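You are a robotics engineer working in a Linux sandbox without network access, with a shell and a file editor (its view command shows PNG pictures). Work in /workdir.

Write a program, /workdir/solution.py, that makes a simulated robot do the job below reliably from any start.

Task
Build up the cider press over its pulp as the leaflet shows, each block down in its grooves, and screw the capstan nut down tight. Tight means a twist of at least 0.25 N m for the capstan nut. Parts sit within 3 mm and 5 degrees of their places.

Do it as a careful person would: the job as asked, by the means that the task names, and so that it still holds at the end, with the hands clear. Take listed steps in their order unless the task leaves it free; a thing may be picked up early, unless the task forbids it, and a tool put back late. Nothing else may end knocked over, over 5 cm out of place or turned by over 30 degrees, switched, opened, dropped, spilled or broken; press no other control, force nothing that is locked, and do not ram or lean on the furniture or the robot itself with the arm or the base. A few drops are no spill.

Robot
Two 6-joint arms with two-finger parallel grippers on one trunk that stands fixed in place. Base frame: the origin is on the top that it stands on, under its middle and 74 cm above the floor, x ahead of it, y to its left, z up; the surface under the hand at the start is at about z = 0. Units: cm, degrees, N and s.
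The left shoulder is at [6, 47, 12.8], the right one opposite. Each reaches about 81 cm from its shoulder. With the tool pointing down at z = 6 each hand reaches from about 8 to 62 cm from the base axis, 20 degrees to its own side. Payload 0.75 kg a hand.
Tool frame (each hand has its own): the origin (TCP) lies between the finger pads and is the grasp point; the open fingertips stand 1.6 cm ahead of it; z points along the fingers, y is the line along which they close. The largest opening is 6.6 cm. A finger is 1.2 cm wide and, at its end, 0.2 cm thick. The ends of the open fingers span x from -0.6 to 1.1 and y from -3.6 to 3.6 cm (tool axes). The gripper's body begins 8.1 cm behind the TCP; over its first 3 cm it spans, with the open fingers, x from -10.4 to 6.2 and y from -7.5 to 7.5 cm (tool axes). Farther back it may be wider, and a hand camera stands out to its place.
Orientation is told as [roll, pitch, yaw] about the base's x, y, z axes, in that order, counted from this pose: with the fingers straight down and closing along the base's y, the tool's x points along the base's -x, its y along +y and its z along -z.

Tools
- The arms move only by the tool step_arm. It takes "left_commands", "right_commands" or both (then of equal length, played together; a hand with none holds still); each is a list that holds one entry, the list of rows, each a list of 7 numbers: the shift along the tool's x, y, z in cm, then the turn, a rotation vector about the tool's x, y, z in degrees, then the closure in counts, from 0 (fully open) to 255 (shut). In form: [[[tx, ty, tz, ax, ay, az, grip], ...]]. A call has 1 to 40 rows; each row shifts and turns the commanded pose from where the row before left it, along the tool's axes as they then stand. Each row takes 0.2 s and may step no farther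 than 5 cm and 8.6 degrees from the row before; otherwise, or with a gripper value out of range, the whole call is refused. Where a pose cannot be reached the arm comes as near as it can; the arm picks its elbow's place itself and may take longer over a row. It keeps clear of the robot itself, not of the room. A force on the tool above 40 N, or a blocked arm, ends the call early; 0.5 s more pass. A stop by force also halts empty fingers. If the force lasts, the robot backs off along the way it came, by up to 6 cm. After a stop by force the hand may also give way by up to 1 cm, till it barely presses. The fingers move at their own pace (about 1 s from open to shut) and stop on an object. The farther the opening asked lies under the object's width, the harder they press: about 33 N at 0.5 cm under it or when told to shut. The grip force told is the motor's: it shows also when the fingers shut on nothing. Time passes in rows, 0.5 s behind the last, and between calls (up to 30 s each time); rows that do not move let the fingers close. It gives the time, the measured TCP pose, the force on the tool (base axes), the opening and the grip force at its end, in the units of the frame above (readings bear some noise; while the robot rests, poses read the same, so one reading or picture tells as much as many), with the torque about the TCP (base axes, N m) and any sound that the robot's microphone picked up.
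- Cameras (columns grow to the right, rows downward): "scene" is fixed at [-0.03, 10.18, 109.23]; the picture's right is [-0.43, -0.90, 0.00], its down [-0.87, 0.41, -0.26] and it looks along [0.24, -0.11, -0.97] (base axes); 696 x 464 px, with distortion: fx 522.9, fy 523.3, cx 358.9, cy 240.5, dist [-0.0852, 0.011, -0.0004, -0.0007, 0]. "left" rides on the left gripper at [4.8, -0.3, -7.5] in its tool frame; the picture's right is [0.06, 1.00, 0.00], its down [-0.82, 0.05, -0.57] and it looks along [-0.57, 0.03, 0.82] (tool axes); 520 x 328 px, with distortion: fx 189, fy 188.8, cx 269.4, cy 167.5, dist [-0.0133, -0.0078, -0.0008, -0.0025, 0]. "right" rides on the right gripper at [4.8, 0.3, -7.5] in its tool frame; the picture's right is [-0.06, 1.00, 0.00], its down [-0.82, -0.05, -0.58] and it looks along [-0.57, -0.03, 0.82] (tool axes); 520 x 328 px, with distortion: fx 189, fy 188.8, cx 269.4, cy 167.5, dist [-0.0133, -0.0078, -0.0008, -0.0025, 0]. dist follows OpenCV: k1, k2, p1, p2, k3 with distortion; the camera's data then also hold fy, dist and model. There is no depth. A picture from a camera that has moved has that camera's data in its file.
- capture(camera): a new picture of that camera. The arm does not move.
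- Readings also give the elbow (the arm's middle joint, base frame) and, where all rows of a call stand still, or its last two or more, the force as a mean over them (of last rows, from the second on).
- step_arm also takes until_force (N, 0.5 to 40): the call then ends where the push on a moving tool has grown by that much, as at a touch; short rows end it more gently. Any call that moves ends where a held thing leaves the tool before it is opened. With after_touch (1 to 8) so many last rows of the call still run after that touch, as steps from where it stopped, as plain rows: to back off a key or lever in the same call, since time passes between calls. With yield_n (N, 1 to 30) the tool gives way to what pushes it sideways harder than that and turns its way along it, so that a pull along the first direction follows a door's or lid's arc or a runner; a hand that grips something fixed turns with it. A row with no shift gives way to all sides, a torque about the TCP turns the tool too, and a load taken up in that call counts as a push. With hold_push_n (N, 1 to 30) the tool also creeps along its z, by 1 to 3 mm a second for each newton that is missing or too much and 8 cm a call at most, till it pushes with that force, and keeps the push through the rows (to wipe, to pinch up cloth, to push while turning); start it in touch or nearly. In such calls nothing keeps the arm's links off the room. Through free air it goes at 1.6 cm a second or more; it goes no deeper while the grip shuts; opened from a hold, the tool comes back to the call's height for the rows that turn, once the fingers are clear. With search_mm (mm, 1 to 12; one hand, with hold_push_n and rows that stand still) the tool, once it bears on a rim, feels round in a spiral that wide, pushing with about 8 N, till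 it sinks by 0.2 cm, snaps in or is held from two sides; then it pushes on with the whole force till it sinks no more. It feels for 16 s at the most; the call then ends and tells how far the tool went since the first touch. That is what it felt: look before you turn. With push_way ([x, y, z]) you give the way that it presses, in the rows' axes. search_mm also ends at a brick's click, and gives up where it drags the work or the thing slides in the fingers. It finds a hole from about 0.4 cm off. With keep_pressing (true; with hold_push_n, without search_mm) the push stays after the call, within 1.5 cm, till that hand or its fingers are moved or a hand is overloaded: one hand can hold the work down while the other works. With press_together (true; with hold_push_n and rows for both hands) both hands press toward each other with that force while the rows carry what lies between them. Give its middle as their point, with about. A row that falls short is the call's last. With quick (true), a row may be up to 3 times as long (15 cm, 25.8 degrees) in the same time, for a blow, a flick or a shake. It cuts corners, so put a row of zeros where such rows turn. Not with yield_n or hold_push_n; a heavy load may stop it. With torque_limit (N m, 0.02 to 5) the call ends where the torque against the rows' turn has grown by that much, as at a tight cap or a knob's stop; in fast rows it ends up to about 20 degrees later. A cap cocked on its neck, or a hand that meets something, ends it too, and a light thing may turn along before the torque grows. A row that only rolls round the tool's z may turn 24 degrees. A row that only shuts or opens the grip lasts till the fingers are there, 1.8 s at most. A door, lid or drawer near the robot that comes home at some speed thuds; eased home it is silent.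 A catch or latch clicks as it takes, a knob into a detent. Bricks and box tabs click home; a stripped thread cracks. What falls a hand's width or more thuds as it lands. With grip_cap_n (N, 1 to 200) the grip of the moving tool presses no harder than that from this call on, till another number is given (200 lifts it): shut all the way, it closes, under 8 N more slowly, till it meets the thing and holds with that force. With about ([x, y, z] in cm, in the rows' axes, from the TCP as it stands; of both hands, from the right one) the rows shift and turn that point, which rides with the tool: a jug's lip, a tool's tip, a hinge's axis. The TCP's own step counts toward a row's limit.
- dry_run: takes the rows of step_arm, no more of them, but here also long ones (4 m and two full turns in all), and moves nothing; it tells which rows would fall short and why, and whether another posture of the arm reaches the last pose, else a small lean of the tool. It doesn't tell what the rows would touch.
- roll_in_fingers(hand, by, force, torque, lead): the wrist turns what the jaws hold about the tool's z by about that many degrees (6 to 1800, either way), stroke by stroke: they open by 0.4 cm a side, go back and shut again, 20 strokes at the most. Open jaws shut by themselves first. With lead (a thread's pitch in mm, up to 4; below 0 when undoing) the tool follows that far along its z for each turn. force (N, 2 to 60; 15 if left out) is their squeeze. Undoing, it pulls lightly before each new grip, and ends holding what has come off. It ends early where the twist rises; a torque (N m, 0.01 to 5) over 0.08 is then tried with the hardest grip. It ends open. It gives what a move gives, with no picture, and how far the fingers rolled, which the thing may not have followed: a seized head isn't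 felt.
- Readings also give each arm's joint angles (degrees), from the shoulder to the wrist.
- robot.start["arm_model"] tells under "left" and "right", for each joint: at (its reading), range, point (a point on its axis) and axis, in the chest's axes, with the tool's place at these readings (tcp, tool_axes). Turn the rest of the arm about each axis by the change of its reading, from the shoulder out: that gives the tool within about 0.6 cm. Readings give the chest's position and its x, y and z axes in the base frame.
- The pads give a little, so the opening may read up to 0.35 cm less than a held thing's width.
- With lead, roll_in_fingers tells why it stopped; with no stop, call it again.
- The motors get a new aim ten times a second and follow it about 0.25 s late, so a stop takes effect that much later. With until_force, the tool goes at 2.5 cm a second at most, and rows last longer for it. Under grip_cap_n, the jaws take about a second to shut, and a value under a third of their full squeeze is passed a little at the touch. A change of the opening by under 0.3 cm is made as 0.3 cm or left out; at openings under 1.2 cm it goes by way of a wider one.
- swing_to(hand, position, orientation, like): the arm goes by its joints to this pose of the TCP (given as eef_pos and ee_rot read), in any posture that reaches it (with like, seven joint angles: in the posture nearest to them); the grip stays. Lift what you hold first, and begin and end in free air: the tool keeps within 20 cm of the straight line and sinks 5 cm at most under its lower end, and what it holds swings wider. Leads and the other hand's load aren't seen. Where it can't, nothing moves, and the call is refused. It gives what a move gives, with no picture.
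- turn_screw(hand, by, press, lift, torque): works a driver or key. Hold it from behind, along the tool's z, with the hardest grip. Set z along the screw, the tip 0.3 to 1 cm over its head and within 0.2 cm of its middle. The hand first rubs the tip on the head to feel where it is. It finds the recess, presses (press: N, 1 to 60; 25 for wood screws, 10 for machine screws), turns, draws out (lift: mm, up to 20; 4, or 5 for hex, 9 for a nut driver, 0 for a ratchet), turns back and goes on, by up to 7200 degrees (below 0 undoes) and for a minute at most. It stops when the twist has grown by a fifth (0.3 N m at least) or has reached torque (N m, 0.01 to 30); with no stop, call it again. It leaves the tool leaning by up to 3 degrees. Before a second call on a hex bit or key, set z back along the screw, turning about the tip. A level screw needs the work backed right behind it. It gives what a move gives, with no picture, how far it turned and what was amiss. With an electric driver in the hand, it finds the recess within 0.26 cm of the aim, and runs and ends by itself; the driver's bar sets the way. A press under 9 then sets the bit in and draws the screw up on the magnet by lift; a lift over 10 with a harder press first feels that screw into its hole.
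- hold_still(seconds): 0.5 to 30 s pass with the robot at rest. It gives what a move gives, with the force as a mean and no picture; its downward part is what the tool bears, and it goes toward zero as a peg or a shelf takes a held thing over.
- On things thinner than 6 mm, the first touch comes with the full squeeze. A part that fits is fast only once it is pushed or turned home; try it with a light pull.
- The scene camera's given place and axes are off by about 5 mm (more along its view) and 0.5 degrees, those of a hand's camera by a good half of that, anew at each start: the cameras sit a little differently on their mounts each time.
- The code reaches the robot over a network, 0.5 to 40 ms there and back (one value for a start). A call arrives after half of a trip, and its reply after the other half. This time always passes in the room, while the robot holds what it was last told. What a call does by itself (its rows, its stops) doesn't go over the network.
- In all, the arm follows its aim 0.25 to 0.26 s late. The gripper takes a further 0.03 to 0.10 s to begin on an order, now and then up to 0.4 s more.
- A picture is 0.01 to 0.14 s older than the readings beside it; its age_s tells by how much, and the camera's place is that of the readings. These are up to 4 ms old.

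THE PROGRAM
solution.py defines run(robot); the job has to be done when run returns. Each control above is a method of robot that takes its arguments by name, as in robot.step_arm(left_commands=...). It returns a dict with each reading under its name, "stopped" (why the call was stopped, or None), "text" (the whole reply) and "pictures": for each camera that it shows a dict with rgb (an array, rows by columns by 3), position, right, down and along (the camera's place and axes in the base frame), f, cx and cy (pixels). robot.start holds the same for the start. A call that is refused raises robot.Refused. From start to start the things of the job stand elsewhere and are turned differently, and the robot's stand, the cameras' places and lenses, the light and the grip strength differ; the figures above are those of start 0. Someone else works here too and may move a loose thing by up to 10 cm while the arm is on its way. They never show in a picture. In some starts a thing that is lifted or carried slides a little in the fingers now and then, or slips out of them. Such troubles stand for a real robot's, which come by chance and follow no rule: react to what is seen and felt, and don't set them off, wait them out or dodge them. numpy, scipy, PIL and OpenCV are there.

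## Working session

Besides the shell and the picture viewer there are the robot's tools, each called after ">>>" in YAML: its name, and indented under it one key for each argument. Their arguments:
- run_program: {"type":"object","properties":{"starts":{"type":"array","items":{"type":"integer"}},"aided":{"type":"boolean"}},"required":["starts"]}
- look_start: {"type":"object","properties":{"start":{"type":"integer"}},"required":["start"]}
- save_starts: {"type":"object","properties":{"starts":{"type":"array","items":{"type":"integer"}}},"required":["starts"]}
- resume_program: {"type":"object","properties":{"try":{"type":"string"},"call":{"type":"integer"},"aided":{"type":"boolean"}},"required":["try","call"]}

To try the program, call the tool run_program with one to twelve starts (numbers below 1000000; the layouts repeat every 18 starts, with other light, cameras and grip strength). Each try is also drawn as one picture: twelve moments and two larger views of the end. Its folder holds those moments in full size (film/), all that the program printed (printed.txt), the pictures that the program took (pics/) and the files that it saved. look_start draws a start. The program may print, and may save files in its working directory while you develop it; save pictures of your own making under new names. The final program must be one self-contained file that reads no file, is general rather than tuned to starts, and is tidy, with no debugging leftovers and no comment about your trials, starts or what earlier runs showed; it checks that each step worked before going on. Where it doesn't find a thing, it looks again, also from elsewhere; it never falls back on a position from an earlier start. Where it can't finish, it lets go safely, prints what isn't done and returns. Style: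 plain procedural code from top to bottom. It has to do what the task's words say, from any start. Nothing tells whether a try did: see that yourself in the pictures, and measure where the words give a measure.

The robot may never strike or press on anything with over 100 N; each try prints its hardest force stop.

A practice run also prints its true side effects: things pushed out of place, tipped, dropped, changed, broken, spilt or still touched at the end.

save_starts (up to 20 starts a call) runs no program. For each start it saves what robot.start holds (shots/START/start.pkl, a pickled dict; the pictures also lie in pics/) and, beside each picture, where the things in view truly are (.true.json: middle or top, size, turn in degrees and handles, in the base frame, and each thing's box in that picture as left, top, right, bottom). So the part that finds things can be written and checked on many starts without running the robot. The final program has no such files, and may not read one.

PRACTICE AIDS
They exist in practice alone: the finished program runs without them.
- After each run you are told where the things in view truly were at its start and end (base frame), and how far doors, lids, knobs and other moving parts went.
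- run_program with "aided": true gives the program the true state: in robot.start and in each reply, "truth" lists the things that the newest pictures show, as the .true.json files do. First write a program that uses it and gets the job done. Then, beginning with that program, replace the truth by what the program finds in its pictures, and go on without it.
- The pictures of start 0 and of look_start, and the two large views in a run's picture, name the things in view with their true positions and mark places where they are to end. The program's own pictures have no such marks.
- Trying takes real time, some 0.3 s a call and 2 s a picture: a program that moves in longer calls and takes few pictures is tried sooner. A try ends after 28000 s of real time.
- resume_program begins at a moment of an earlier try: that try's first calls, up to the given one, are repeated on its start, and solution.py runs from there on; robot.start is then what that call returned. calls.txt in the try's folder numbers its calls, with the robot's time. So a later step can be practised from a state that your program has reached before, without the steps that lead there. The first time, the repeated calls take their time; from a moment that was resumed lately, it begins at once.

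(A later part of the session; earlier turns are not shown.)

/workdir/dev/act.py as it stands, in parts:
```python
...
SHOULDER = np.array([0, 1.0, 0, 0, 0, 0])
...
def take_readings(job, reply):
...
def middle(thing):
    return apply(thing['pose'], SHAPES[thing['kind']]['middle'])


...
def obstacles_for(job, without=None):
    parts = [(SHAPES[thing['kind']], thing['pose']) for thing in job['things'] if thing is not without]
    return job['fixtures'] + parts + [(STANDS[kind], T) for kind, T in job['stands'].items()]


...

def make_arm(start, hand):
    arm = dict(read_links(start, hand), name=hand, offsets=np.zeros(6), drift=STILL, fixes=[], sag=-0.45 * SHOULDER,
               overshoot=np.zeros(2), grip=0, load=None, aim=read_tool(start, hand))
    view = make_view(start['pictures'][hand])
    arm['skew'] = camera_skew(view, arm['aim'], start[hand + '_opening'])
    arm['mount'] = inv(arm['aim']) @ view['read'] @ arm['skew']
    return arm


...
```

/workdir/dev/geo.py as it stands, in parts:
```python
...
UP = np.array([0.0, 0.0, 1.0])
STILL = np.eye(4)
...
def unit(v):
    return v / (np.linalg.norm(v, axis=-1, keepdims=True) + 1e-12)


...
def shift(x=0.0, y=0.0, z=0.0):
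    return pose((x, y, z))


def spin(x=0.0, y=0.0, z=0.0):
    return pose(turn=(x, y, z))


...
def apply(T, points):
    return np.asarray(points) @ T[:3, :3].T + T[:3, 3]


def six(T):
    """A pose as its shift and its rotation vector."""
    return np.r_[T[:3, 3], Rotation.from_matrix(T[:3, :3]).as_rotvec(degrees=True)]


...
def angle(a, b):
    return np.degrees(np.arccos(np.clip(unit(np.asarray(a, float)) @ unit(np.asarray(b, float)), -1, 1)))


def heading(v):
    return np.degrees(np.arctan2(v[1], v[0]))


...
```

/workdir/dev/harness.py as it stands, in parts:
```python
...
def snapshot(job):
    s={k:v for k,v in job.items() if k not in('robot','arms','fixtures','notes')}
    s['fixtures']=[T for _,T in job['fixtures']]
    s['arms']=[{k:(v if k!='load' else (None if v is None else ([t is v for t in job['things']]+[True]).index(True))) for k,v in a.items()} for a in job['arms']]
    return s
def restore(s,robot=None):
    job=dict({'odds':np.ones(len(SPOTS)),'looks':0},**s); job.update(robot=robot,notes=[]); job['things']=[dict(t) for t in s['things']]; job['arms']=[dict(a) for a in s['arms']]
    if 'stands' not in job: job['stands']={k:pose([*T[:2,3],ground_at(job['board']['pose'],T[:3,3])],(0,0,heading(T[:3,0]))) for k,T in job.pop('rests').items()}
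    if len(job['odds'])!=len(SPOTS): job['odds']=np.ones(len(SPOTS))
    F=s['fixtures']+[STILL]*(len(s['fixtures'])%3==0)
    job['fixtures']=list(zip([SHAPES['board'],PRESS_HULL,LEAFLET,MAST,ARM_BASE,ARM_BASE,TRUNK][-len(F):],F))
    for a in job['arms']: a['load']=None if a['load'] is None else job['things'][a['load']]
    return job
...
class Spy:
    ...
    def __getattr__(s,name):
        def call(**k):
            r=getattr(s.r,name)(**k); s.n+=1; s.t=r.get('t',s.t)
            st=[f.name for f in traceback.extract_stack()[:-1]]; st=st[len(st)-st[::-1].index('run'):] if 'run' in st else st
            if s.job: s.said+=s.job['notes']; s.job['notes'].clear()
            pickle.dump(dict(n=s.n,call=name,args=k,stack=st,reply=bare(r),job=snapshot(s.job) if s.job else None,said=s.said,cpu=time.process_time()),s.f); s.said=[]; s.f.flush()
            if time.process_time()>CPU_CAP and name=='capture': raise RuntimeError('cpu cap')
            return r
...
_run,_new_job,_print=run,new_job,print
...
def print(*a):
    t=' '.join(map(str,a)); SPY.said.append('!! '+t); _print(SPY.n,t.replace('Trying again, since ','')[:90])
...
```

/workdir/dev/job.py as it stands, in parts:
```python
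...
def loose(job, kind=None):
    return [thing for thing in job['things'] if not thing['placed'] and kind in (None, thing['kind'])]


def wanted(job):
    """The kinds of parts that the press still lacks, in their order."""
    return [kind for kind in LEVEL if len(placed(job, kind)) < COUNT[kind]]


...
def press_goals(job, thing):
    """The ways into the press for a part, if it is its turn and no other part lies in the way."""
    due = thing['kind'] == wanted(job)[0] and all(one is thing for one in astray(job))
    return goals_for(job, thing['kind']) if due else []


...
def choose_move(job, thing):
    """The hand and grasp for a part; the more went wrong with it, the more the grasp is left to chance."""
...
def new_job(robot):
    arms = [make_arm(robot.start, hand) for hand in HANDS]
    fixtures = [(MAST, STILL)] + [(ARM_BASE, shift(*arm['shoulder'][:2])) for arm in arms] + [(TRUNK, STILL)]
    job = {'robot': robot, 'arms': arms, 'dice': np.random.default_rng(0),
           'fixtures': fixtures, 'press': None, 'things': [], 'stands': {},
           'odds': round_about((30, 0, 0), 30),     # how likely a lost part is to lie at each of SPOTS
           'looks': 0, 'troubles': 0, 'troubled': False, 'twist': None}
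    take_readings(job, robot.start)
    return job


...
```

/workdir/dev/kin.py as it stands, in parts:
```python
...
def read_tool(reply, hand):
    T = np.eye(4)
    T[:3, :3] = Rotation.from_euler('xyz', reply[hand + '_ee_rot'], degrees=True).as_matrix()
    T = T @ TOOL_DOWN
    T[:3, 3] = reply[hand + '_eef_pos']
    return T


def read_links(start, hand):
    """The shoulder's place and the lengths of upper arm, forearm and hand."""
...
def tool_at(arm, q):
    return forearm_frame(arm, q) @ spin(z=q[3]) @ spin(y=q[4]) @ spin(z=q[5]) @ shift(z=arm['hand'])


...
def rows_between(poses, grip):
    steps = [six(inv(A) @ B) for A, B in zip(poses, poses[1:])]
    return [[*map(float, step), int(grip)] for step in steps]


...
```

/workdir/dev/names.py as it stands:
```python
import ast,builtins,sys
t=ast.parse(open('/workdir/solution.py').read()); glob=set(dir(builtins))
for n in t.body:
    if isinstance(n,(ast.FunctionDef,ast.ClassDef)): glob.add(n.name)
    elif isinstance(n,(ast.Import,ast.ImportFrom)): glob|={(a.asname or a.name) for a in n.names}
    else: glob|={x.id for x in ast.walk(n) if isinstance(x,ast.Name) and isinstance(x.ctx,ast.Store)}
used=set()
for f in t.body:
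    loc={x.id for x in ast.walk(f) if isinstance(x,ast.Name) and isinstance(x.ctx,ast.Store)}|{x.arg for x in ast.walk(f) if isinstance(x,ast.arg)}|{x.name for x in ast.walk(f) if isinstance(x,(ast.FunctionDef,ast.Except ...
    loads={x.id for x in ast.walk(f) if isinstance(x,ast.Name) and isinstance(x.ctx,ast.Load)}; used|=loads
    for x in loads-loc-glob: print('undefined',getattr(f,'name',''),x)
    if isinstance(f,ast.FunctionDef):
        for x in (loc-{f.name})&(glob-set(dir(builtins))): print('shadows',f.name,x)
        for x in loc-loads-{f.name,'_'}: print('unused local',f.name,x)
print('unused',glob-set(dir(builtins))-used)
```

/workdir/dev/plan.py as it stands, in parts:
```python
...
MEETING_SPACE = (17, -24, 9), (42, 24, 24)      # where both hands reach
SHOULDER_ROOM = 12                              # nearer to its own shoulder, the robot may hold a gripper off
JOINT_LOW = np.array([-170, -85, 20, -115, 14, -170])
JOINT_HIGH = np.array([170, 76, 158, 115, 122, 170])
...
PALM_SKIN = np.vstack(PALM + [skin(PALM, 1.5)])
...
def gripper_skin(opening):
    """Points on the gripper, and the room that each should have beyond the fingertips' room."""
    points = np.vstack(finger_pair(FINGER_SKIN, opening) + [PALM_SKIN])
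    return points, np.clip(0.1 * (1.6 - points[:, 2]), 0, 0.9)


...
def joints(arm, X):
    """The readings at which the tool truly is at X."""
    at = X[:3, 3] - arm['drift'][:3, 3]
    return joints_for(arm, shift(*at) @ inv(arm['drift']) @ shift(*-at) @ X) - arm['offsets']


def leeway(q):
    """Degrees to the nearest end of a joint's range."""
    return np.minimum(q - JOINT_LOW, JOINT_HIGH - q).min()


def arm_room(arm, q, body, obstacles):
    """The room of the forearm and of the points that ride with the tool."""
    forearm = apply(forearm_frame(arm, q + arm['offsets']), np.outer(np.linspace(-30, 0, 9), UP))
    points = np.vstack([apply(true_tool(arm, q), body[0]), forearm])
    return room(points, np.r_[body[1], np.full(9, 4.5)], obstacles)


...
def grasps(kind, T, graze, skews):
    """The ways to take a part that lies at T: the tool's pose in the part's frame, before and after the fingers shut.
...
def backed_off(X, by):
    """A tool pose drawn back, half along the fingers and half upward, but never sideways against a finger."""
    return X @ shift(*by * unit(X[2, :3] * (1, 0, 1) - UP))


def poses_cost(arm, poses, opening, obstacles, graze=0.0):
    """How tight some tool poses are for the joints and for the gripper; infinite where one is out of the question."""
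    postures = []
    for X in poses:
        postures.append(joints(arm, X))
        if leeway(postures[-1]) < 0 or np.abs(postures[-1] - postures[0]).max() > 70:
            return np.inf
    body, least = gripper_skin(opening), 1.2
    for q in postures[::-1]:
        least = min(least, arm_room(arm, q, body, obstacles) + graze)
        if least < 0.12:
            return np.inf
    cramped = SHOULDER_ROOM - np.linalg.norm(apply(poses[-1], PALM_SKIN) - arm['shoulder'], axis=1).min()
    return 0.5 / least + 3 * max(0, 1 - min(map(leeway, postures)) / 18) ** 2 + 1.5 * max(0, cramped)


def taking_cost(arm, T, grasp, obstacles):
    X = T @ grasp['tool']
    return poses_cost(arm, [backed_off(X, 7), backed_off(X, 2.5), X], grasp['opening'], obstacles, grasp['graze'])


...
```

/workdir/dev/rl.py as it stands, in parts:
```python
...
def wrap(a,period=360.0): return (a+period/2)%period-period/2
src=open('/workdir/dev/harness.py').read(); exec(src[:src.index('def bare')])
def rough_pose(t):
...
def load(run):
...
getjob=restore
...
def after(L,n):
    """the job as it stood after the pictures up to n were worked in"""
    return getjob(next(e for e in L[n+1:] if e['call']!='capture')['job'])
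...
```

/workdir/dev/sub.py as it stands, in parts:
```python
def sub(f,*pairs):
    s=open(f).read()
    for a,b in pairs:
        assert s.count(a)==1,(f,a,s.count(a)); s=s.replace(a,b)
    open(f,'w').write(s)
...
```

```bash
cd /workdir/dev; export OPENBLAS_NUM_THREADS=1; python3 rl.py 023:62 024:80 026:98 | grep -i -B1 -A2 "nut" | cut -c1-220 | head -30; grep -h "capstan nut" /workdir/runs/023_start62/*.txt /workdir/runs/024_start80/*.txt | head -3 | cut -c1-100; cat > c30.py <<'E'
from rl import *
L=load('027:98'); job=after(L,390); t=loose(job,'nut')[0]; arm=job['arms'][1]; ob=obstacles_for(job,t); goals=press_goals(job,t)
print(middle(t).round(1),six(t['pose'])[3:].round(0),angle(t['pose'][:3,2],UP))
rows=[]
for g in grasps('nut',t['pose'],0.0,[0]):
    X=t['pose']@g['tool']; q=joints(arm,X)
    if abs(g['site'][2,3]-1.6)>0.1: continue
    body=gripper_skin(g['opening'])
    rooms=[round(arm_room(arm,q,body,[o]),1) for o in ob]
    d=np.linalg.norm(apply(X,PALM_SKIN)-arm['shoulder'],axis=1).min()
    print('yaw %4d lean %2d w%.1f q'%(heading(-X[:3,0]),angle(-X[:3,2],UP),g['width']),q.round().astype(int),'lee %d/%d'%(leeway(q),leeway(joints(arm,backed_off(X,7)))),'room',min(rooms),int(np.argmin(rooms)),'d %.1f'%d,'take %.1f'%taking_cost(arm,t['pose'],g,ob)) if leeway(q)>-8 else None
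D=pickle.load(open('/workdir/runs/028_start98/dry.pkl','rb')); print(D[2][2],D[0][2])
E
python3 c30.py
```

```text
 leave@324
!! Not done: a collar is not in its place, a nut is not in its place, the nut is not tight.
 @327
[ 17.  -35.7   1.8] [-18. -23.  74.] 26.679672059239632
yaw   83 lean 33 w5.8 q [ 79 -31 162 -46  37  41] lee -3/5 room -1.9 5 d 5.0 take inf
yaw   80 lean 29 w5.8 q [ 80 -23 157 -41  42  39] lee 0/9 room -1.0 5 d 5.8 take inf
yaw   76 lean 26 w5.8 q [ 79 -16 152 -37  46  36] lee 5/14 room -0.0 0 d 6.7 take inf
yaw   73 lean 25 w5.8 q [ 78 -10 147 -33  51  33] lee 10/18 room 0.0 0 d 8.1 take inf
yaw   70 lean 26 w5.8 q [ 77  -3 143 -29  55  31] lee 15/23 room -0.0 0 d 9.6 take inf
yaw   66 lean 29 w5.8 q [ 76   3 138 -27  60  29] lee 19/27 room -0.1 0 d 10.9 take inf
yaw   63 lean 33 w5.8 q [ 75   9 134 -24  65  27] lee 24/32 room -0.1 0 d 11.9 take inf
yaw   59 lean 39 w5.8 q [ 73  15 129 -22  71  26] lee 28/35 room -0.1 0 d 13.1 take inf
yaw   54 lean 44 w5.8 q [ 72  20 125 -20  76  25] lee 32/31 room -1.3 0 d 14.3 take inf
yaw   49 lean 50 w5.8 q [ 70  26 121 -19  81  24] lee 36/26 room -2.4 0 d 15.6 take inf
yaw -130 lean 50 w5.8 q [  71   25  122  -18   82 -156] lee 13/12 room -0.2 0 d 11.7 take inf
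yaw -125 lean 44 w5.8 q [  72   19  126  -20   76 -155] lee 14/13 room -0.2 0 d 9.6 take inf
yaw -120 lean 39 w5.8 q [  74   13  130  -22   71 -154] lee 15/14 room -0.2 0 d 7.5 take inf
yaw -116 lean 33 w5.8 q [  75    7  135  -24   66 -153] lee 16/15 room -0.1 0 d 5.5 take inf
yaw -113 lean 29 w5.8 q [  76    1  139  -26   61 -151] lee 18/17 room -0.1 0 d 3.8 take inf
yaw -109 lean 26 w5.8 q [  78   -5  144  -29   56 -149] lee 14/18 room -0.5 5 d 2.5 take inf
yaw -106 lean 25 w5.8 q [  79  -11  149  -33   51 -147] lee 9/17 room -1.5 5 d 1.4 take inf
yaw -103 lean 26 w5.8 q [  80  -18  153  -37   47 -144] lee 4/13 room -3.1 5 d 0.6 take inf
yaw  -99 lean 29 w5.8 q [  80  -25  158  -41   42 -142] lee 0/8 room -4.4 5 d 1.2 take inf
yaw  -96 lean 33 w5.8 q [  79  -33  163  -45   38 -141] lee -5/4 room -4.6 5 d 2.4 take inf
yaw  173 lean 49 w5.8 q [  14   22  126   26   78 -168] lee 1/5 room 0.5 0 d 12.2 take 3.4
yaw  172 lean 41 w5.8 q [  15   16  130   26   73 -166] lee 4/7 room 0.8 0 d 11.1 take 3.7
yaw  170 lean 34 w5.8 q [  17   10  133   25   68 -163] lee 7/10 room 0.8 0 d 10.4 take 4.1
yaw  169 lean 27 w5.8 q [  20    3  136   24   63 -159] lee 11/14 room 0.7 0 d 9.9 take 4.2
yaw  168 lean 20 w5.8 q [  24   -3  139   22   57 -153] lee 16/20 room 0.7 0 d 9.8 take 4.1
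yaw  167 lean 13 w5.8 q [  30   -9  142   18   52 -145] lee 15/23 room 0.7 0 d 8.8 take 5.6
yaw  167 lean  7 w5.8 q [  36  -14  145   12   47 -134] lee 12/21 room 0.7 5 d 7.5 take 7.7
yaw  166 lean  7 w5.8 q [  45  -18  148    2   43 -118] lee 10/18 room -0.3 5 d 6.5 take inf
yaw  165 lean 12 w5.8 q [ 56 -20 150 -11  41 -97] lee 7/16 room -0.9 5 d 5.7 take inf
yaw  164 lean 19 w5.8 q [ 69 -20 152 -25  42 -74] lee 6/14 room -1.6 5 d 5.3 take inf
yaw  163 lean 26 w5.8 q [ 81 -17 153 -37  46 -53] lee 5/13 room -1.6 5 d 5.4 take inf
yaw  162 lean 33 w5.8 q [ 92 -11 153 -45  52 -35] lee 4/12 room -1.7 5 d 5.5 take inf
yaw  161 lean 41 w5.8 q [101  -3 153 -49  56 -21] lee 5/12 room -1.9 5 d 5.4 take inf
yaw  159 lean 48 w5.8 q [107   6 152 -51  61 -10] lee 6/12 room -2.7 0 d 5.5 take inf
yaw  -20 lean 48 w5.8 q [106   4 152 -51  62 168] lee 2/12 room -2.0 5 d 5.3 take inf
yaw  -18 lean 41 w5.8 q [ 99  -5 153 -49  57 156] lee 5/12 room -2.0 5 d 5.4 take inf
yaw  -17 lean 33 w5.8 q [ 89 -13 153 -45  52 142] lee 4/12 room -1.7 5 d 5.5 take inf
yaw  -16 lean 26 w5.8 q [ 78 -18 153 -37  46 124] lee 5/13 room -1.6 5 d 5.4 take inf
yaw  -15 lean 19 w5.8 q [ 66 -20 151 -24  42 102] lee 6/15 room -1.3 5 d 5.5 take inf
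yaw  -14 lean 12 w5.8 q [ 53 -20 150 -10  41  79] lee 8/16 room -0.5 5 d 6.0 take inf
yaw  -13 lean  7 w5.8 q [ 43 -17 147   3  43  59] lee 10/19 room 0.2 5 d 7.0 take 10.8
yaw  -12 lean  7 w5.8 q [ 35 -13 145  12  47  44] lee 13/21 room 0.8 0 d 8.1 take 6.7
yaw  -12 lean 13 w5.8 q [ 28  -7 142  18  52  33] lee 16/24 room 0.7 0 d 9.3 take 4.7
yaw  -11 lean 20 w5.8 q [ 23  -1 139  21  57  26] lee 19/27 room 0.7 0 d 10.4 take 3.0
yaw  -10 lean 27 w5.8 q [ 19   5 135  24  62  20] lee 22/30 room 0.8 0 d 11.4 take 1.5
yaw   -9 lean 34 w5.8 q [ 17  11 132  25  68  16] lee 25/33 room 0.3 0 d 12.3 take 1.7
yaw   -7 lean 41 w5.8 q [ 15  17 129  26  73  13] lee 29/33 room -1.4 0 d 13.2 take inf
yaw   -6 lean 49 w5.8 q [ 13  24 125  26  78  11] lee 32/29 room -2.8 0 d 14.1 take inf
{'stopped': None, 'text': "right hand would fall short: row 16, 17, 18, 19, 20 (row 16: the arm would meet the robot's body; short by 1.0 cm and 0.0 degrees; no clear posture reaches the last pose from here)", 'right hand would fall short': "row 16, 17, 18, 19, 20 (row 16: the arm would meet the robot's body; short by 1.0 cm and 0.0 degrees; no clear posture reaches the last pose from here)", 'truth': [{'name': 'half plate', 'centre': [17.0, 24.4, 2.6], 'size': [14.1, 6.8, 3.5], 'yaw': -157.0, 'tilt': 7, 'foot_top_z': [0.0, 5.3]}, {'name': 'half plate', 'centre': [43.5, 21.5, 2.9], 'size': [14.1, 6.8, 3.5], 'yaw': -170.0, 'tilt': 0, 'foot_top_z': [1.1, 4.6]}, {'name': 'long block', 'centre': [26.7, -24.6, 2.4], 'size': [10.4, 2.0, 2.6], 'yaw': -32.0, 'tilt': 0, 'foot_top_z': [1.1, 3.7]}, {'name': 'long block', 'centre': [47.9, -27.5, 2.4], 'size': [10.4, 2.0, 2.6], 'yaw': -110.0, 'tilt': 0, 'foot_top_z': [1.1, 3.7]}, {'name': 'dark block', 'centre': [16.6, -24.7, 1.9], 'size': [9.6, 2.0, 2.6], 'yaw': -113.0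, 'tilt': 13, 'foot_top_z': [0.0, 3.8]}, {'name': 'dark block', 'centre': [46.9, -15.0, 2.4], 'size': [9.6, 2.0, 2.6], 'yaw': -149.0, 'tilt': 0, 'foot_top_z': [1.1, 3.7]}, {'name': 'thrust bar', 'centre': [31.0, 35.0, 2.7], 'size': [9.2, 2.8, 1.2], 'yaw': 0.0, 'tilt': 0, 'foot_top_z': [2.1, 3.3]}, {'name': 'brass collar', 'centre': [38.0, -30.5, 2.4], 'size': [3.4, 3.2, 0.6], 'yaw': -90.0, 'tilt': 0, 'foot_top_z': [2.1, 2.7]}, {'name': 'capstan nut', 'centre': [17.5, -35.1, 1.7], 'size': [5.8, 5.8, 2.4], 'yaw': -17.0, 'tilt': 26, 'foot_top_z': [-0.9, 4.4]}, {'name': 'basket press', 'centre': [32.8, 0.5, 11.9], 'size': [19.6, 22.0, 21.6], 'yaw': -90.0, 'tilt': 0, 'foot_top_z': [1.1, 22.7]}, {'name': 'cider press board', 'centre': [34.0, 0.5, 1.3], 'size': [80.0, 30.0, 2.5], 'yaw': -90.0, 'tilt': 0, 'foot_top_z': [0.0, 2.5]}, {'name': 'cider press leaflet', 'centre': [63.1, 7.2, 13.3], 'size': [42.0, 19.3, 26.5], 'yaw': -91.0, 'tilt': 0, 'foot_top_z': [0.0, 26.5]}]} {'stopped': None, 'text': 'every row is in reach', 'every row is in reach': '', 'truth': [{'name': 'half plate', 'centre': [17.0, 24.4, 2.6], 'size': [14.1, 6.8, 3.5], 'yaw': -157.0, 'tilt': 7, 'foot_top_z': [0.0, 5.3]}, {'name': 'half plate', 'centre': [43.5, 21.5, 2.9], 'size': [14.1, 6.8, 3.5], 'yaw': -170.0, 'tilt': 0, 'foot_top_z': [1.1, 4.6]}, {'name': 'long block', 'centre': [26.7, -24.6, 2.4], 'size': [10.4, 2.0, 2.6], 'yaw': -32.0, 'tilt': 0, 'foot_top_z': [1.1, 3.7]}, {'name': 'long block', 'centre': [47.9, -27.5, 2.4], 'size': [10.4, 2.0, 2.6], 'yaw': -110.0, 'tilt': 0, 'foot_top_z': [1.1, 3.7]}, {'name': 'dark block', 'centre': [16.6, -24.7, 1.9], 'size': [9.6, 2.0, 2.6], 'yaw': -113.0, 'tilt': 13, 'foot_top_z': [0.0, 3.8]}, {'name': 'dark block', 'centre': [46.9, -15.0, 2.4], 'size': [9.6, 2.0, 2.6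], 'yaw': -149.0, 'tilt': 0, 'foot_top_z': [1.1, 3.7]}, {'name': 'thrust bar', 'centre': [31.0, 35.0, 2.7], 'size': [9.2, 2.8, 1.2], 'yaw': 0.0, 'tilt': 0, 'foot_top_z': [2.1, 3.3]}, {'name': 'brass collar', 'centre': [38.0, -30.5, 2.4], 'size': [3.4, 3.2, 0.6], 'yaw': -90.0, 'tilt': 0, 'foot_top_z': [2.1, 2.7]}, {'name': 'capstan nut', 'centre': [17.5, -35.1, 1.7], 'size': [5.8, 5.8, 2.4], 'yaw': -17.0, 'tilt': 26, 'foot_top_z': [-0.9, 4.4]}, {'name': 'basket press', 'centre': [32.8, 0.5, 11.9], 'size': [19.6, 22.0, 21.6], 'yaw': -90.0, 'tilt': 0, 'foot_top_z': [1.1, 22.7]}, {'name': 'cider press board', 'centre': [34.0, 0.5, 1.3], 'size': [80.0, 30.0, 2.5], 'yaw': -90.0, 'tilt': 0, 'foot_top_z': [0.0, 2.5]}, {'name': 'cider press leaflet', 'centre': [63.1, 7.2, 13.3], 'size': [42.0, 19.3, 26.5], 'yaw': -91.0, 'tilt': 0, 'foot_top_z': [0.0, 26.5]}]}
```

```bash
cd /workdir/dev; export OPENBLAS_NUM_THREADS=1; python3 - <<'E'
import pickle,re,collections
D=pickle.load(open('/workdir/runs/028_start98/dry.pkl','rb'))
c=collections.Counter(re.sub(r'\d+\.\d','#',re.sub(r'\(row \d+','(row N',r['text'].split('short: ')[-1])) for _,_,r in D)
for t,n in c.most_common(40): print(n,t[:230])
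E
```

```text
303 every row is in reach
25 row 15, 16, 17, 18, 19, 20 (row N: the arm would meet the robot's body; short by # cm and # degrees; no clear posture reaches the last pose from here)
18 row 14, 15, 16, 17, 18, 19, 20 (row N: the arm would meet the robot's body; short by # cm and # degrees; no clear posture reaches the last pose from here)
17 row 13, 14, 15, 16, 17, 18, 19, 20 (row N: the arm would meet the robot's body; short by # cm and # degrees; no clear posture reaches the last pose from here)
13 row 16, 17, 18, 19, 20 (row N: the arm would meet the robot's body; short by # cm and # degrees; no clear posture reaches the last pose from here)
13 row 17, 18, 19, 20 (row N: the arm would meet the robot's body; short by # cm and # degrees; no clear posture reaches the last pose from here; it does with the tool turned by [-#, #, -#] degrees about the base axes)
12 row 18, 19, 20 (row N: the arm would meet the robot's body; short by # cm and # degrees; no clear posture reaches the last pose from here; it does with the tool turned by [-#, #, -#] degrees about the base axes)
12 row 19, 20 (row N: the arm would meet the robot's body; short by # cm and # degrees; no clear posture reaches the last pose from here; it does with the tool turned by [-#, #, -#] degrees about the base axes)
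12 row 18, 19, 20 (row N: the arm would meet the robot's body; short by # cm and # degrees; no clear posture reaches the last pose from here; it does with the tool turned by [-#, #, #] degrees about the base axes)
9 row 19, 20 (row N: the arm would meet the robot's body; short by # cm and # degrees; no clear posture reaches the last pose from here; it does with the tool turned by [-#, #, #] degrees about the base axes)
9 row 17, 18, 19, 20 (row N: the arm would meet the robot's body; short by # cm and # degrees; no clear posture reaches the last pose from here; it does with the tool turned by [-#, #, #] degrees about the base axes)
8 row 16, 17, 18, 19, 20 (row N: the arm would meet the robot's body; short by # cm and # degrees; no clear posture reaches the last pose from here; it does with the tool turned by [-#, #, #] degrees about the base axes)
7 row 20 (row N: the arm would meet the robot's body; short by # cm and # degrees; no clear posture reaches the last pose from here; it does with the tool turned by [-#, #, -#] degrees about the base axes)
7 row 15, 16, 17, 18, 19, 20 (row N: the arm would meet the robot's body; short by # cm and # degrees; no clear posture reaches the last pose from here; it does with the tool turned by [-#, #, -#] degrees about the base axes)
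7 row 19, 20 (row N: the arm would meet the robot's body; short by # cm and # degrees; no clear posture reaches the last pose from here; it does with the tool turned by [-#, -#, -#] degrees about the base axes)
7 row 16, 17, 18, 19, 20 (row N: the arm would meet the robot's body; short by # cm and # degrees; no clear posture reaches the last pose from here; it does with the tool turned by [-#, #, -#] degrees about the base axes)
6 row 20 (row N: the arm would meet the robot's body; short by # cm and # degrees; no clear posture reaches the last pose from here; it does with the tool turned by [#, #, #] degrees about the base axes)
6 row 15, 16, 17, 18, 19, 20 (row N: the arm would meet the robot's body; short by # cm and # degrees; no clear posture reaches the last pose from here; it does with the tool turned by [-#, #, #] degrees about the base axes)
6 row 18, 19, 20 (row N: the arm would meet the robot's body; short by # cm and # degrees; no clear posture reaches the last pose from here; it does with the tool turned by [#, #, #] degrees about the base axes)
5 row 20 (row N: the arm would meet the robot's body; short by # cm and # degrees; no clear posture reaches the last pose from here; it does with the tool turned by [-#, #, #] degrees about the base axes)
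4 row 14, 15, 16, 17, 18, 19, 20 (row N: the arm would meet the robot's body; short by # cm and # degrees; no clear posture reaches the last pose from here; it does with the tool turned by [-#, #, -#] degrees about the base axes)
3 row 16, 17, 18, 19, 20 (row N: the arm would meet the robot's body; short by # cm and # degrees; no clear posture reaches the last pose from here; it does with the tool turned by [-#, -#, #] degrees about the base axes)
3 row 17, 18, 19, 20 (row N: the arm would meet the robot's body; short by # cm and # degrees; no clear posture reaches the last pose from here)
3 row 17, 18, 19, 20 (row N: the arm would meet the robot's body; short by # cm and # degrees; no clear posture reaches the last pose from here; it does with the tool turned by [-#, -#, -#] degrees about the base axes)
3 row 16, 17, 18, 19, 20 (row N: the arm would meet the robot's body; short by # cm and # degrees; no clear posture reaches the last pose from here; it does with the tool turned by [#, #, #] degrees about the base axes)
3 row 20 (row N: the arm would meet the robot's body; short by # cm and # degrees; no clear posture reaches the last pose from here; it does with the tool turned by [-#, -#, -#] degrees about the base axes)
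3 row 19, 20 (row N: the arm would meet the robot's body; short by # cm and # degrees; no clear posture reaches the last pose from here; it does with the tool turned by [#, #, #] degrees about the base axes)
3 row 20 (row N: the arm would meet the robot's body; short by # cm and # degrees; no clear posture reaches the last pose from here; it does with the tool turned by [#, #, -#] degrees about the base axes)
3 row 16, 17, 18, 19, 20 (row N: the arm would meet the robot's body; short by # cm and # degrees; no clear posture reaches the last pose from here; it does with the tool turned by [#, #, -#] degrees about the base axes)
2 row 16, 17, 18, 19, 20 (row N: the arm would meet the robot's body; short by # cm and # degrees; no clear posture reaches the last pose from here; it does with the tool turned by [-#, -#, -#] degrees about the base axes)
2 row 17, 18, 19, 20 (row N: the arm would meet the robot's body; short by # cm and # degrees; no clear posture reaches the last pose from here; it does with the tool turned by [#, #, #] degrees about the base axes)
2 row 15, 16, 17, 18, 19, 20 (row N: the arm would meet the robot's body; short by # cm and # degrees; no clear posture reaches the last pose from here; it does with the tool turned by [#, #, #] degrees about the base axes)
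2 row 17, 18, 19, 20 (row N: the arm would meet the robot's body; short by # cm and # degrees; no clear posture reaches the last pose from here; it does with the tool turned by [#, #, -#] degrees about the base axes)
1 row 12, 13, 14, 15, 16, 17, 18, 19, 20 (row N: the arm would meet the robot's body; short by # cm and # degrees; no clear posture reaches the last pose from here; it does with the tool turned by [-#, #, -#] degrees about the base 
1 row 18, 19, 20 (row N: the arm would meet the robot's body; short by # cm and # degrees; no clear posture reaches the last pose from here; it does with the tool turned by [-#, -#, -#] degrees about the base axes)
1 row 15, 16, 17, 18, 19, 20 (row N: the arm would meet the robot's body; short by # cm and # degrees; no clear posture reaches the last pose from here; it does with the tool turned by [-#, -#, #] degrees about the base axes)
1 row 12, 13, 14, 15, 16, 17, 18, 19, 20 (row N: the arm would meet the robot's body; short by # cm and # degrees; no clear posture reaches the last pose from here)
1 row 15, 16, 17, 18, 19, 20 (row N: the arm would meet the robot's body; short by # cm and # degrees; no clear posture reaches the last pose from here; it does with the tool turned by [-#, -#, -#] degrees about the base axes)
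1 row 10, 11, 12, 13, 14, 15, 16, 17, 18, 19, 20 (row N: the arm would meet the robot's body; short by # cm and # degrees; no clear posture reaches the last pose from here; it does with the tool turned by [-#, #, #] degrees about th
1 row 14, 15, 16, 17, 18, 19, 20 (row N: the arm would meet the robot's body; short by # cm and # degrees; no clear posture reaches the last pose from here; it does with the tool turned by [-#, #, #] degrees about the base axes)
```

```bash
cd /workdir/dev; export OPENBLAS_NUM_THREADS=1; python3 - <<'E'
from sub import *
sub('plan.py',("""    cramped = SHOULDER_ROOM - np.linalg.norm(apply(poses[-1], PALM_SKIN) - arm['shoulder'], axis=1).min()
    return 0.5 / least + 3 * max(0, 1 - min(map(leeway, postures)) / 18) ** 2 + 1.5 * max(0, cramped)
""","""    return 0.5 / least + 3 * max(0, 1 - min(map(leeway, postures)) / 18) ** 2
"""),("SHOULDER_ROOM = 12                              # nearer to its own shoulder, the robot may hold a gripper off\n",
"SHOULDER_ROOM = 16                              # nearer to its own shoulder, the robot may hold a gripper off\n"),
("""def taking_cost(arm, T, grasp, obstacles):
    X = T @ grasp['tool']
    return poses_cost(arm, [backed_off(X, 7), backed_off(X, 2.5), X], grasp['opening'], obstacles, grasp['graze'])
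""","""def held_off(arm, X, margin):
    \"\"\"Whether the robot, to keep clear of its own body, would stop the tool short of X or within a margin beyond it.\"\"\"
    if np.linalg.norm(apply(X, PALM_SKIN) - arm['shoulder'], axis=1).min() > SHOULDER_ROOM:
        return False
    beyond = shift(*margin * (unit((arm['shoulder'] - X[:3, 3]) * (1, 1, 0)) - 0.6 * UP)) @ X
    marks = [arm['aim']] + [tool_at(arm, q) for q in np.linspace(arm['q'], joints(arm, beyond), 9)[1:]]
    reply = arm['robot'].dry_run(**{arm['name'] + '_commands': [rows_between(marks, arm['grip'])]})
    return 'no clear posture' in reply['text']


def taking_cost(arm, T, grasp, obstacles):
    X = T @ grasp['tool']
    cost = poses_cost(arm, [backed_off(X, 7), backed_off(X, 2.5), X], grasp['opening'], obstacles, grasp['graze'])
    return np.inf if cost < np.inf and held_off(arm, X, 0.9 - grasp['graze']) else cost
"""))
sub('act.py',("""def make_arm(start, hand):
    arm = dict(read_links(start, hand), name=hand, offsets=np.zeros(6), drift=STILL, fixes=[], sag=-0.45 * SHOULDER,
               overshoot=np.zeros(2), grip=0, load=None, aim=read_tool(start, hand))
""","""def make_arm(robot, hand):
    start = robot.start
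    arm = dict(read_links(start, hand), name=hand, robot=robot, offsets=np.zeros(6), drift=STILL, fixes=[],
               sag=-0.45 * SHOULDER, overshoot=np.zeros(2), grip=0, load=None, aim=read_tool(start, hand))
"""))
sub('job.py',("make_arm(robot.start, hand)","make_arm(robot, hand)"))
sub('harness.py',(" for k,v in a.items()} for a in job['arms']]"," for k,v in a.items() if k!='robot'} for a in job['arms']]"),
("job['arms']=[dict(a) for a in s['arms']]","job['arms']=[dict(a,robot=robot or Yes()) for a in s['arms']]"),
("def restore(","class Yes:\n    n=0\n    def dry_run(s,**k): Yes.n+=1; return {'text':'every row is in reach'}\ndef restore("),
("            r=getattr(s.r,name)(**k); s.n+=1; s.t=r.get('t',s.t)\n","            r=getattr(s.r,name)(**k); s.n+=1; s.t=r.get('t',s.t)\n            if name=='dry_run': r={'text':r['text'],'stopped':None,'barred':'no clear' in r['text']}\n"))
E
grep -n "def mk\|L\[n\]\|job" mkstate.py | head; cat > x10.py <<'E'
import base64,zlib
def run(robot):
    global SPY
    SPY=Spy(robot); rng=np.random.default_rng(0)
    for name,s in pickle.loads(zlib.decompress(base64.b64decode(CASES))):
        line=name
        for k in range(8):
            job=restore(s,SPY); take_readings(job,robot.start); job['troubles']=0
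            for a in job['arms']: a['aim']=a['read']
            t=min(loose(job,wanted(job)[0]),key=lambda t:np.hypot(*(middle(t)-(6,-47,0))[:2])); m=middle(t)
            if k: t['pose']=shift(*rng.normal(0,0.4,2))@t['pose']@spin(z=(k>3)*rng.uniform(0,90)*(t['kind']=='nut'))
            n=SPY.n; c=time.process_time()
            try:
                arm,g=choose_move(job,t); X=t['pose']@g['tool']
                line+=' | y%d l%d z%.1f g%.1f'%(heading(-X[:3,0]),angle(-X[:3,2],UP),g['site'][2,3],g['graze'])
            except Trouble as e: line+=' | none'
            line+=' n%d %ds'%(SPY.n-n,time.process_time()-c)
        _print(line)
E
python3 - <<'E'
from rl import *
import base64,zlib
cases=[(r,next(e for e in load(r)[n:] if e['call']!='capture')['job']) for r,n in (('027:98',390),('027:100',302),('027:120',417),('027:113',162))]
for r,s in cases:
    j=getjob(s); t=min(loose(j,wanted(j)[0]),key=lambda t:np.hypot(*(middle(t)-(6,-47,0))[:2])); print(r,t['kind'],middle(t).round(1))
open('cases.py','w').write('CASES=%r\n'%base64.b64encode(zlib.compress(pickle.dumps(cases))))
E
python3 build.py geo kin parts see plan act job harness cases x10; python3 names.py | grep -v shadows
```

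```text
1:# usage: mkstate.py run n  -> state.py holds the job as it was just before call n+1
4:L=load(sys.argv[1]); n=int(sys.argv[2]); s=L[n+1]['job']
027:98 nut [ 17.  -35.7   1.8]
027:100 nut [ 18.6 -35.2   1.8]
027:120 nut [ 17.5 -33.9   1.8]
027:113 dark block [ 25.8 -44.    0.9]
undefined new_job STATE
undefined misfit sys
undefined misfit SPY
undefined print SPY
unused local run None
unused local run m
unused local run e
unused local run arm
unused {'tlist'}
```

>>> run_program:
  starts: [98]
  aided: true

```text
start 98: the program ran to its end; ended at 91 s after 520 calls; force stops 0; side effects: none; picture: runs/030_start98/film.png
truly, at the start (base frame, cm): half plate middle [17.0, 24.4, 2.6], turned -157.0 degrees; half plate middle [43.5, 21.5, 2.9], turned -170.0 degrees; long block middle [26.7, -24.6, 2.4], turned -32.0 degrees; long block middle [47.9, -27.5, 2.4], turned -110.0 degrees; dark block middle [16.6, -24.7, 1.9], turned -113.0 degrees; dark block middle [46.9, -15.0, 2.4], turned -149.0 degrees; thrust bar middle [31.0, 35.0, 2.7], turned 0.0 degrees; brass collar middle [38.0, -30.5, 2.4], turned -90.0 degrees; capstan nut middle [17.5, -35.1, 1.7], turned -17.0 degrees; basket press middle [32.8, 0.5, 11.9], turned -90.0 degrees; cider press board middle [34.0, 0.5, 1.3], turned -90.0 degrees; cider press leaflet middle [63.1, 7.2, 13.3], turned -91.0 degrees
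truly, at the end (base frame, cm): half plate middle [17.0, 24.4, 2.6], turned -157.0 degrees; half plate middle [43.5, 21.5, 2.9], turned -170.0 degrees; long block middle [26.7, -24.6, 2.4], turned -32.0 degrees; long block middle [47.9, -27.5, 2.4], turned -110.0 degrees; dark block middle [16.6, -24.7, 1.9], turned -113.0 degrees; dark block middle [46.9, -15.0, 2.4], turned -149.0 degrees; thrust bar middle [31.0, 35.0, 2.7], turned 0.0 degrees; brass collar middle [38.0, -30.5, 2.4], turned -90.0 degrees; capstan nut middle [17.5, -35.1, 1.7], turned -17.0 degrees; basket press middle [32.8, 0.5, 11.9], turned -90.0 degrees; cider press board middle [34.0, 0.5, 1.3], turned -90.0 degrees; cider press leaflet middle [63.1, 7.2, 13.3], turned -91.0 degrees
027:98 | y66 l29 z2.0 g0.0 n37 1s | y66 l29 z2.0 g0.0 n37 2s | y66 l29 z2.0 g0.0 n37 2s | y-10 l27 z1.6 g0.0 n14 0s | y66 l29 z2.0 g0.0 n32 1s | y45 l21 z2.0 g0.0 n19 1s | y30 l14 z1.6 g0.0 n10 0s | y-8 l26 z1.2 g0.0 n38 1s
027:100 | y30 l14 z1.6 g0.0 n10 0s | y30 l14 z1.6 g0.0 n9 0s | y30 l14 z1.6 g0.0 n10 0s | y30 l14 z1.6 g0.0 n9 0s | y42 l17 z1.6 g0.0 n15 0s | y56 l21 z2.0 g0.0 n68 2s | y-156 l12 z1.6 g0.0 n3 0s | y57 l21 z2.0 g0.0 n50 2s
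027:120 | y18 l8 z1.6 g0.0 n4 0s | y18 l8 z1.6 g0.0 n6 0s | y18 l8 z1.6 g0.0 n4 0s | y18 l8 z1.6 g0.0 n6 0s | y23 l10 z1.6 g0.0 n5 0s | y-125 l23 z2.0 g0.0 n42 2s | y22 l10 z1.6 g0.0 n5 0s | y25 l11 z1.6 g0.0 n7 0s
027:113 | y9 l15 z1.3 g0.0 n6 7s | y9 l22 z1.3 g0.0 n6 7s | y9 l7 z1.3 g0.0 n7 6s | y9 l15 z1.3 g0.0 n2 6s | y9 l30 z1.3 g0.0 n0 6s | y9 l7 z1.3 g0.0 n7 6s | y9 l7 z1.3 g0.0 n7 6s | y9 l15 z1.3 g0.0 n8 6s
```

```bash
cd /workdir/dev; export OPENBLAS_NUM_THREADS=1; python3 build.py geo kin parts see plan act job; python3 names.py | grep -v " [xyk]$\|solid$"; cp ../solution.py old/v2_solution.py; mkdir -p old/v2; cp geo.py kin.py parts.py see.py plan.py act.py job.py harness.py old/v2/
```

```text
unused {'run'}
```

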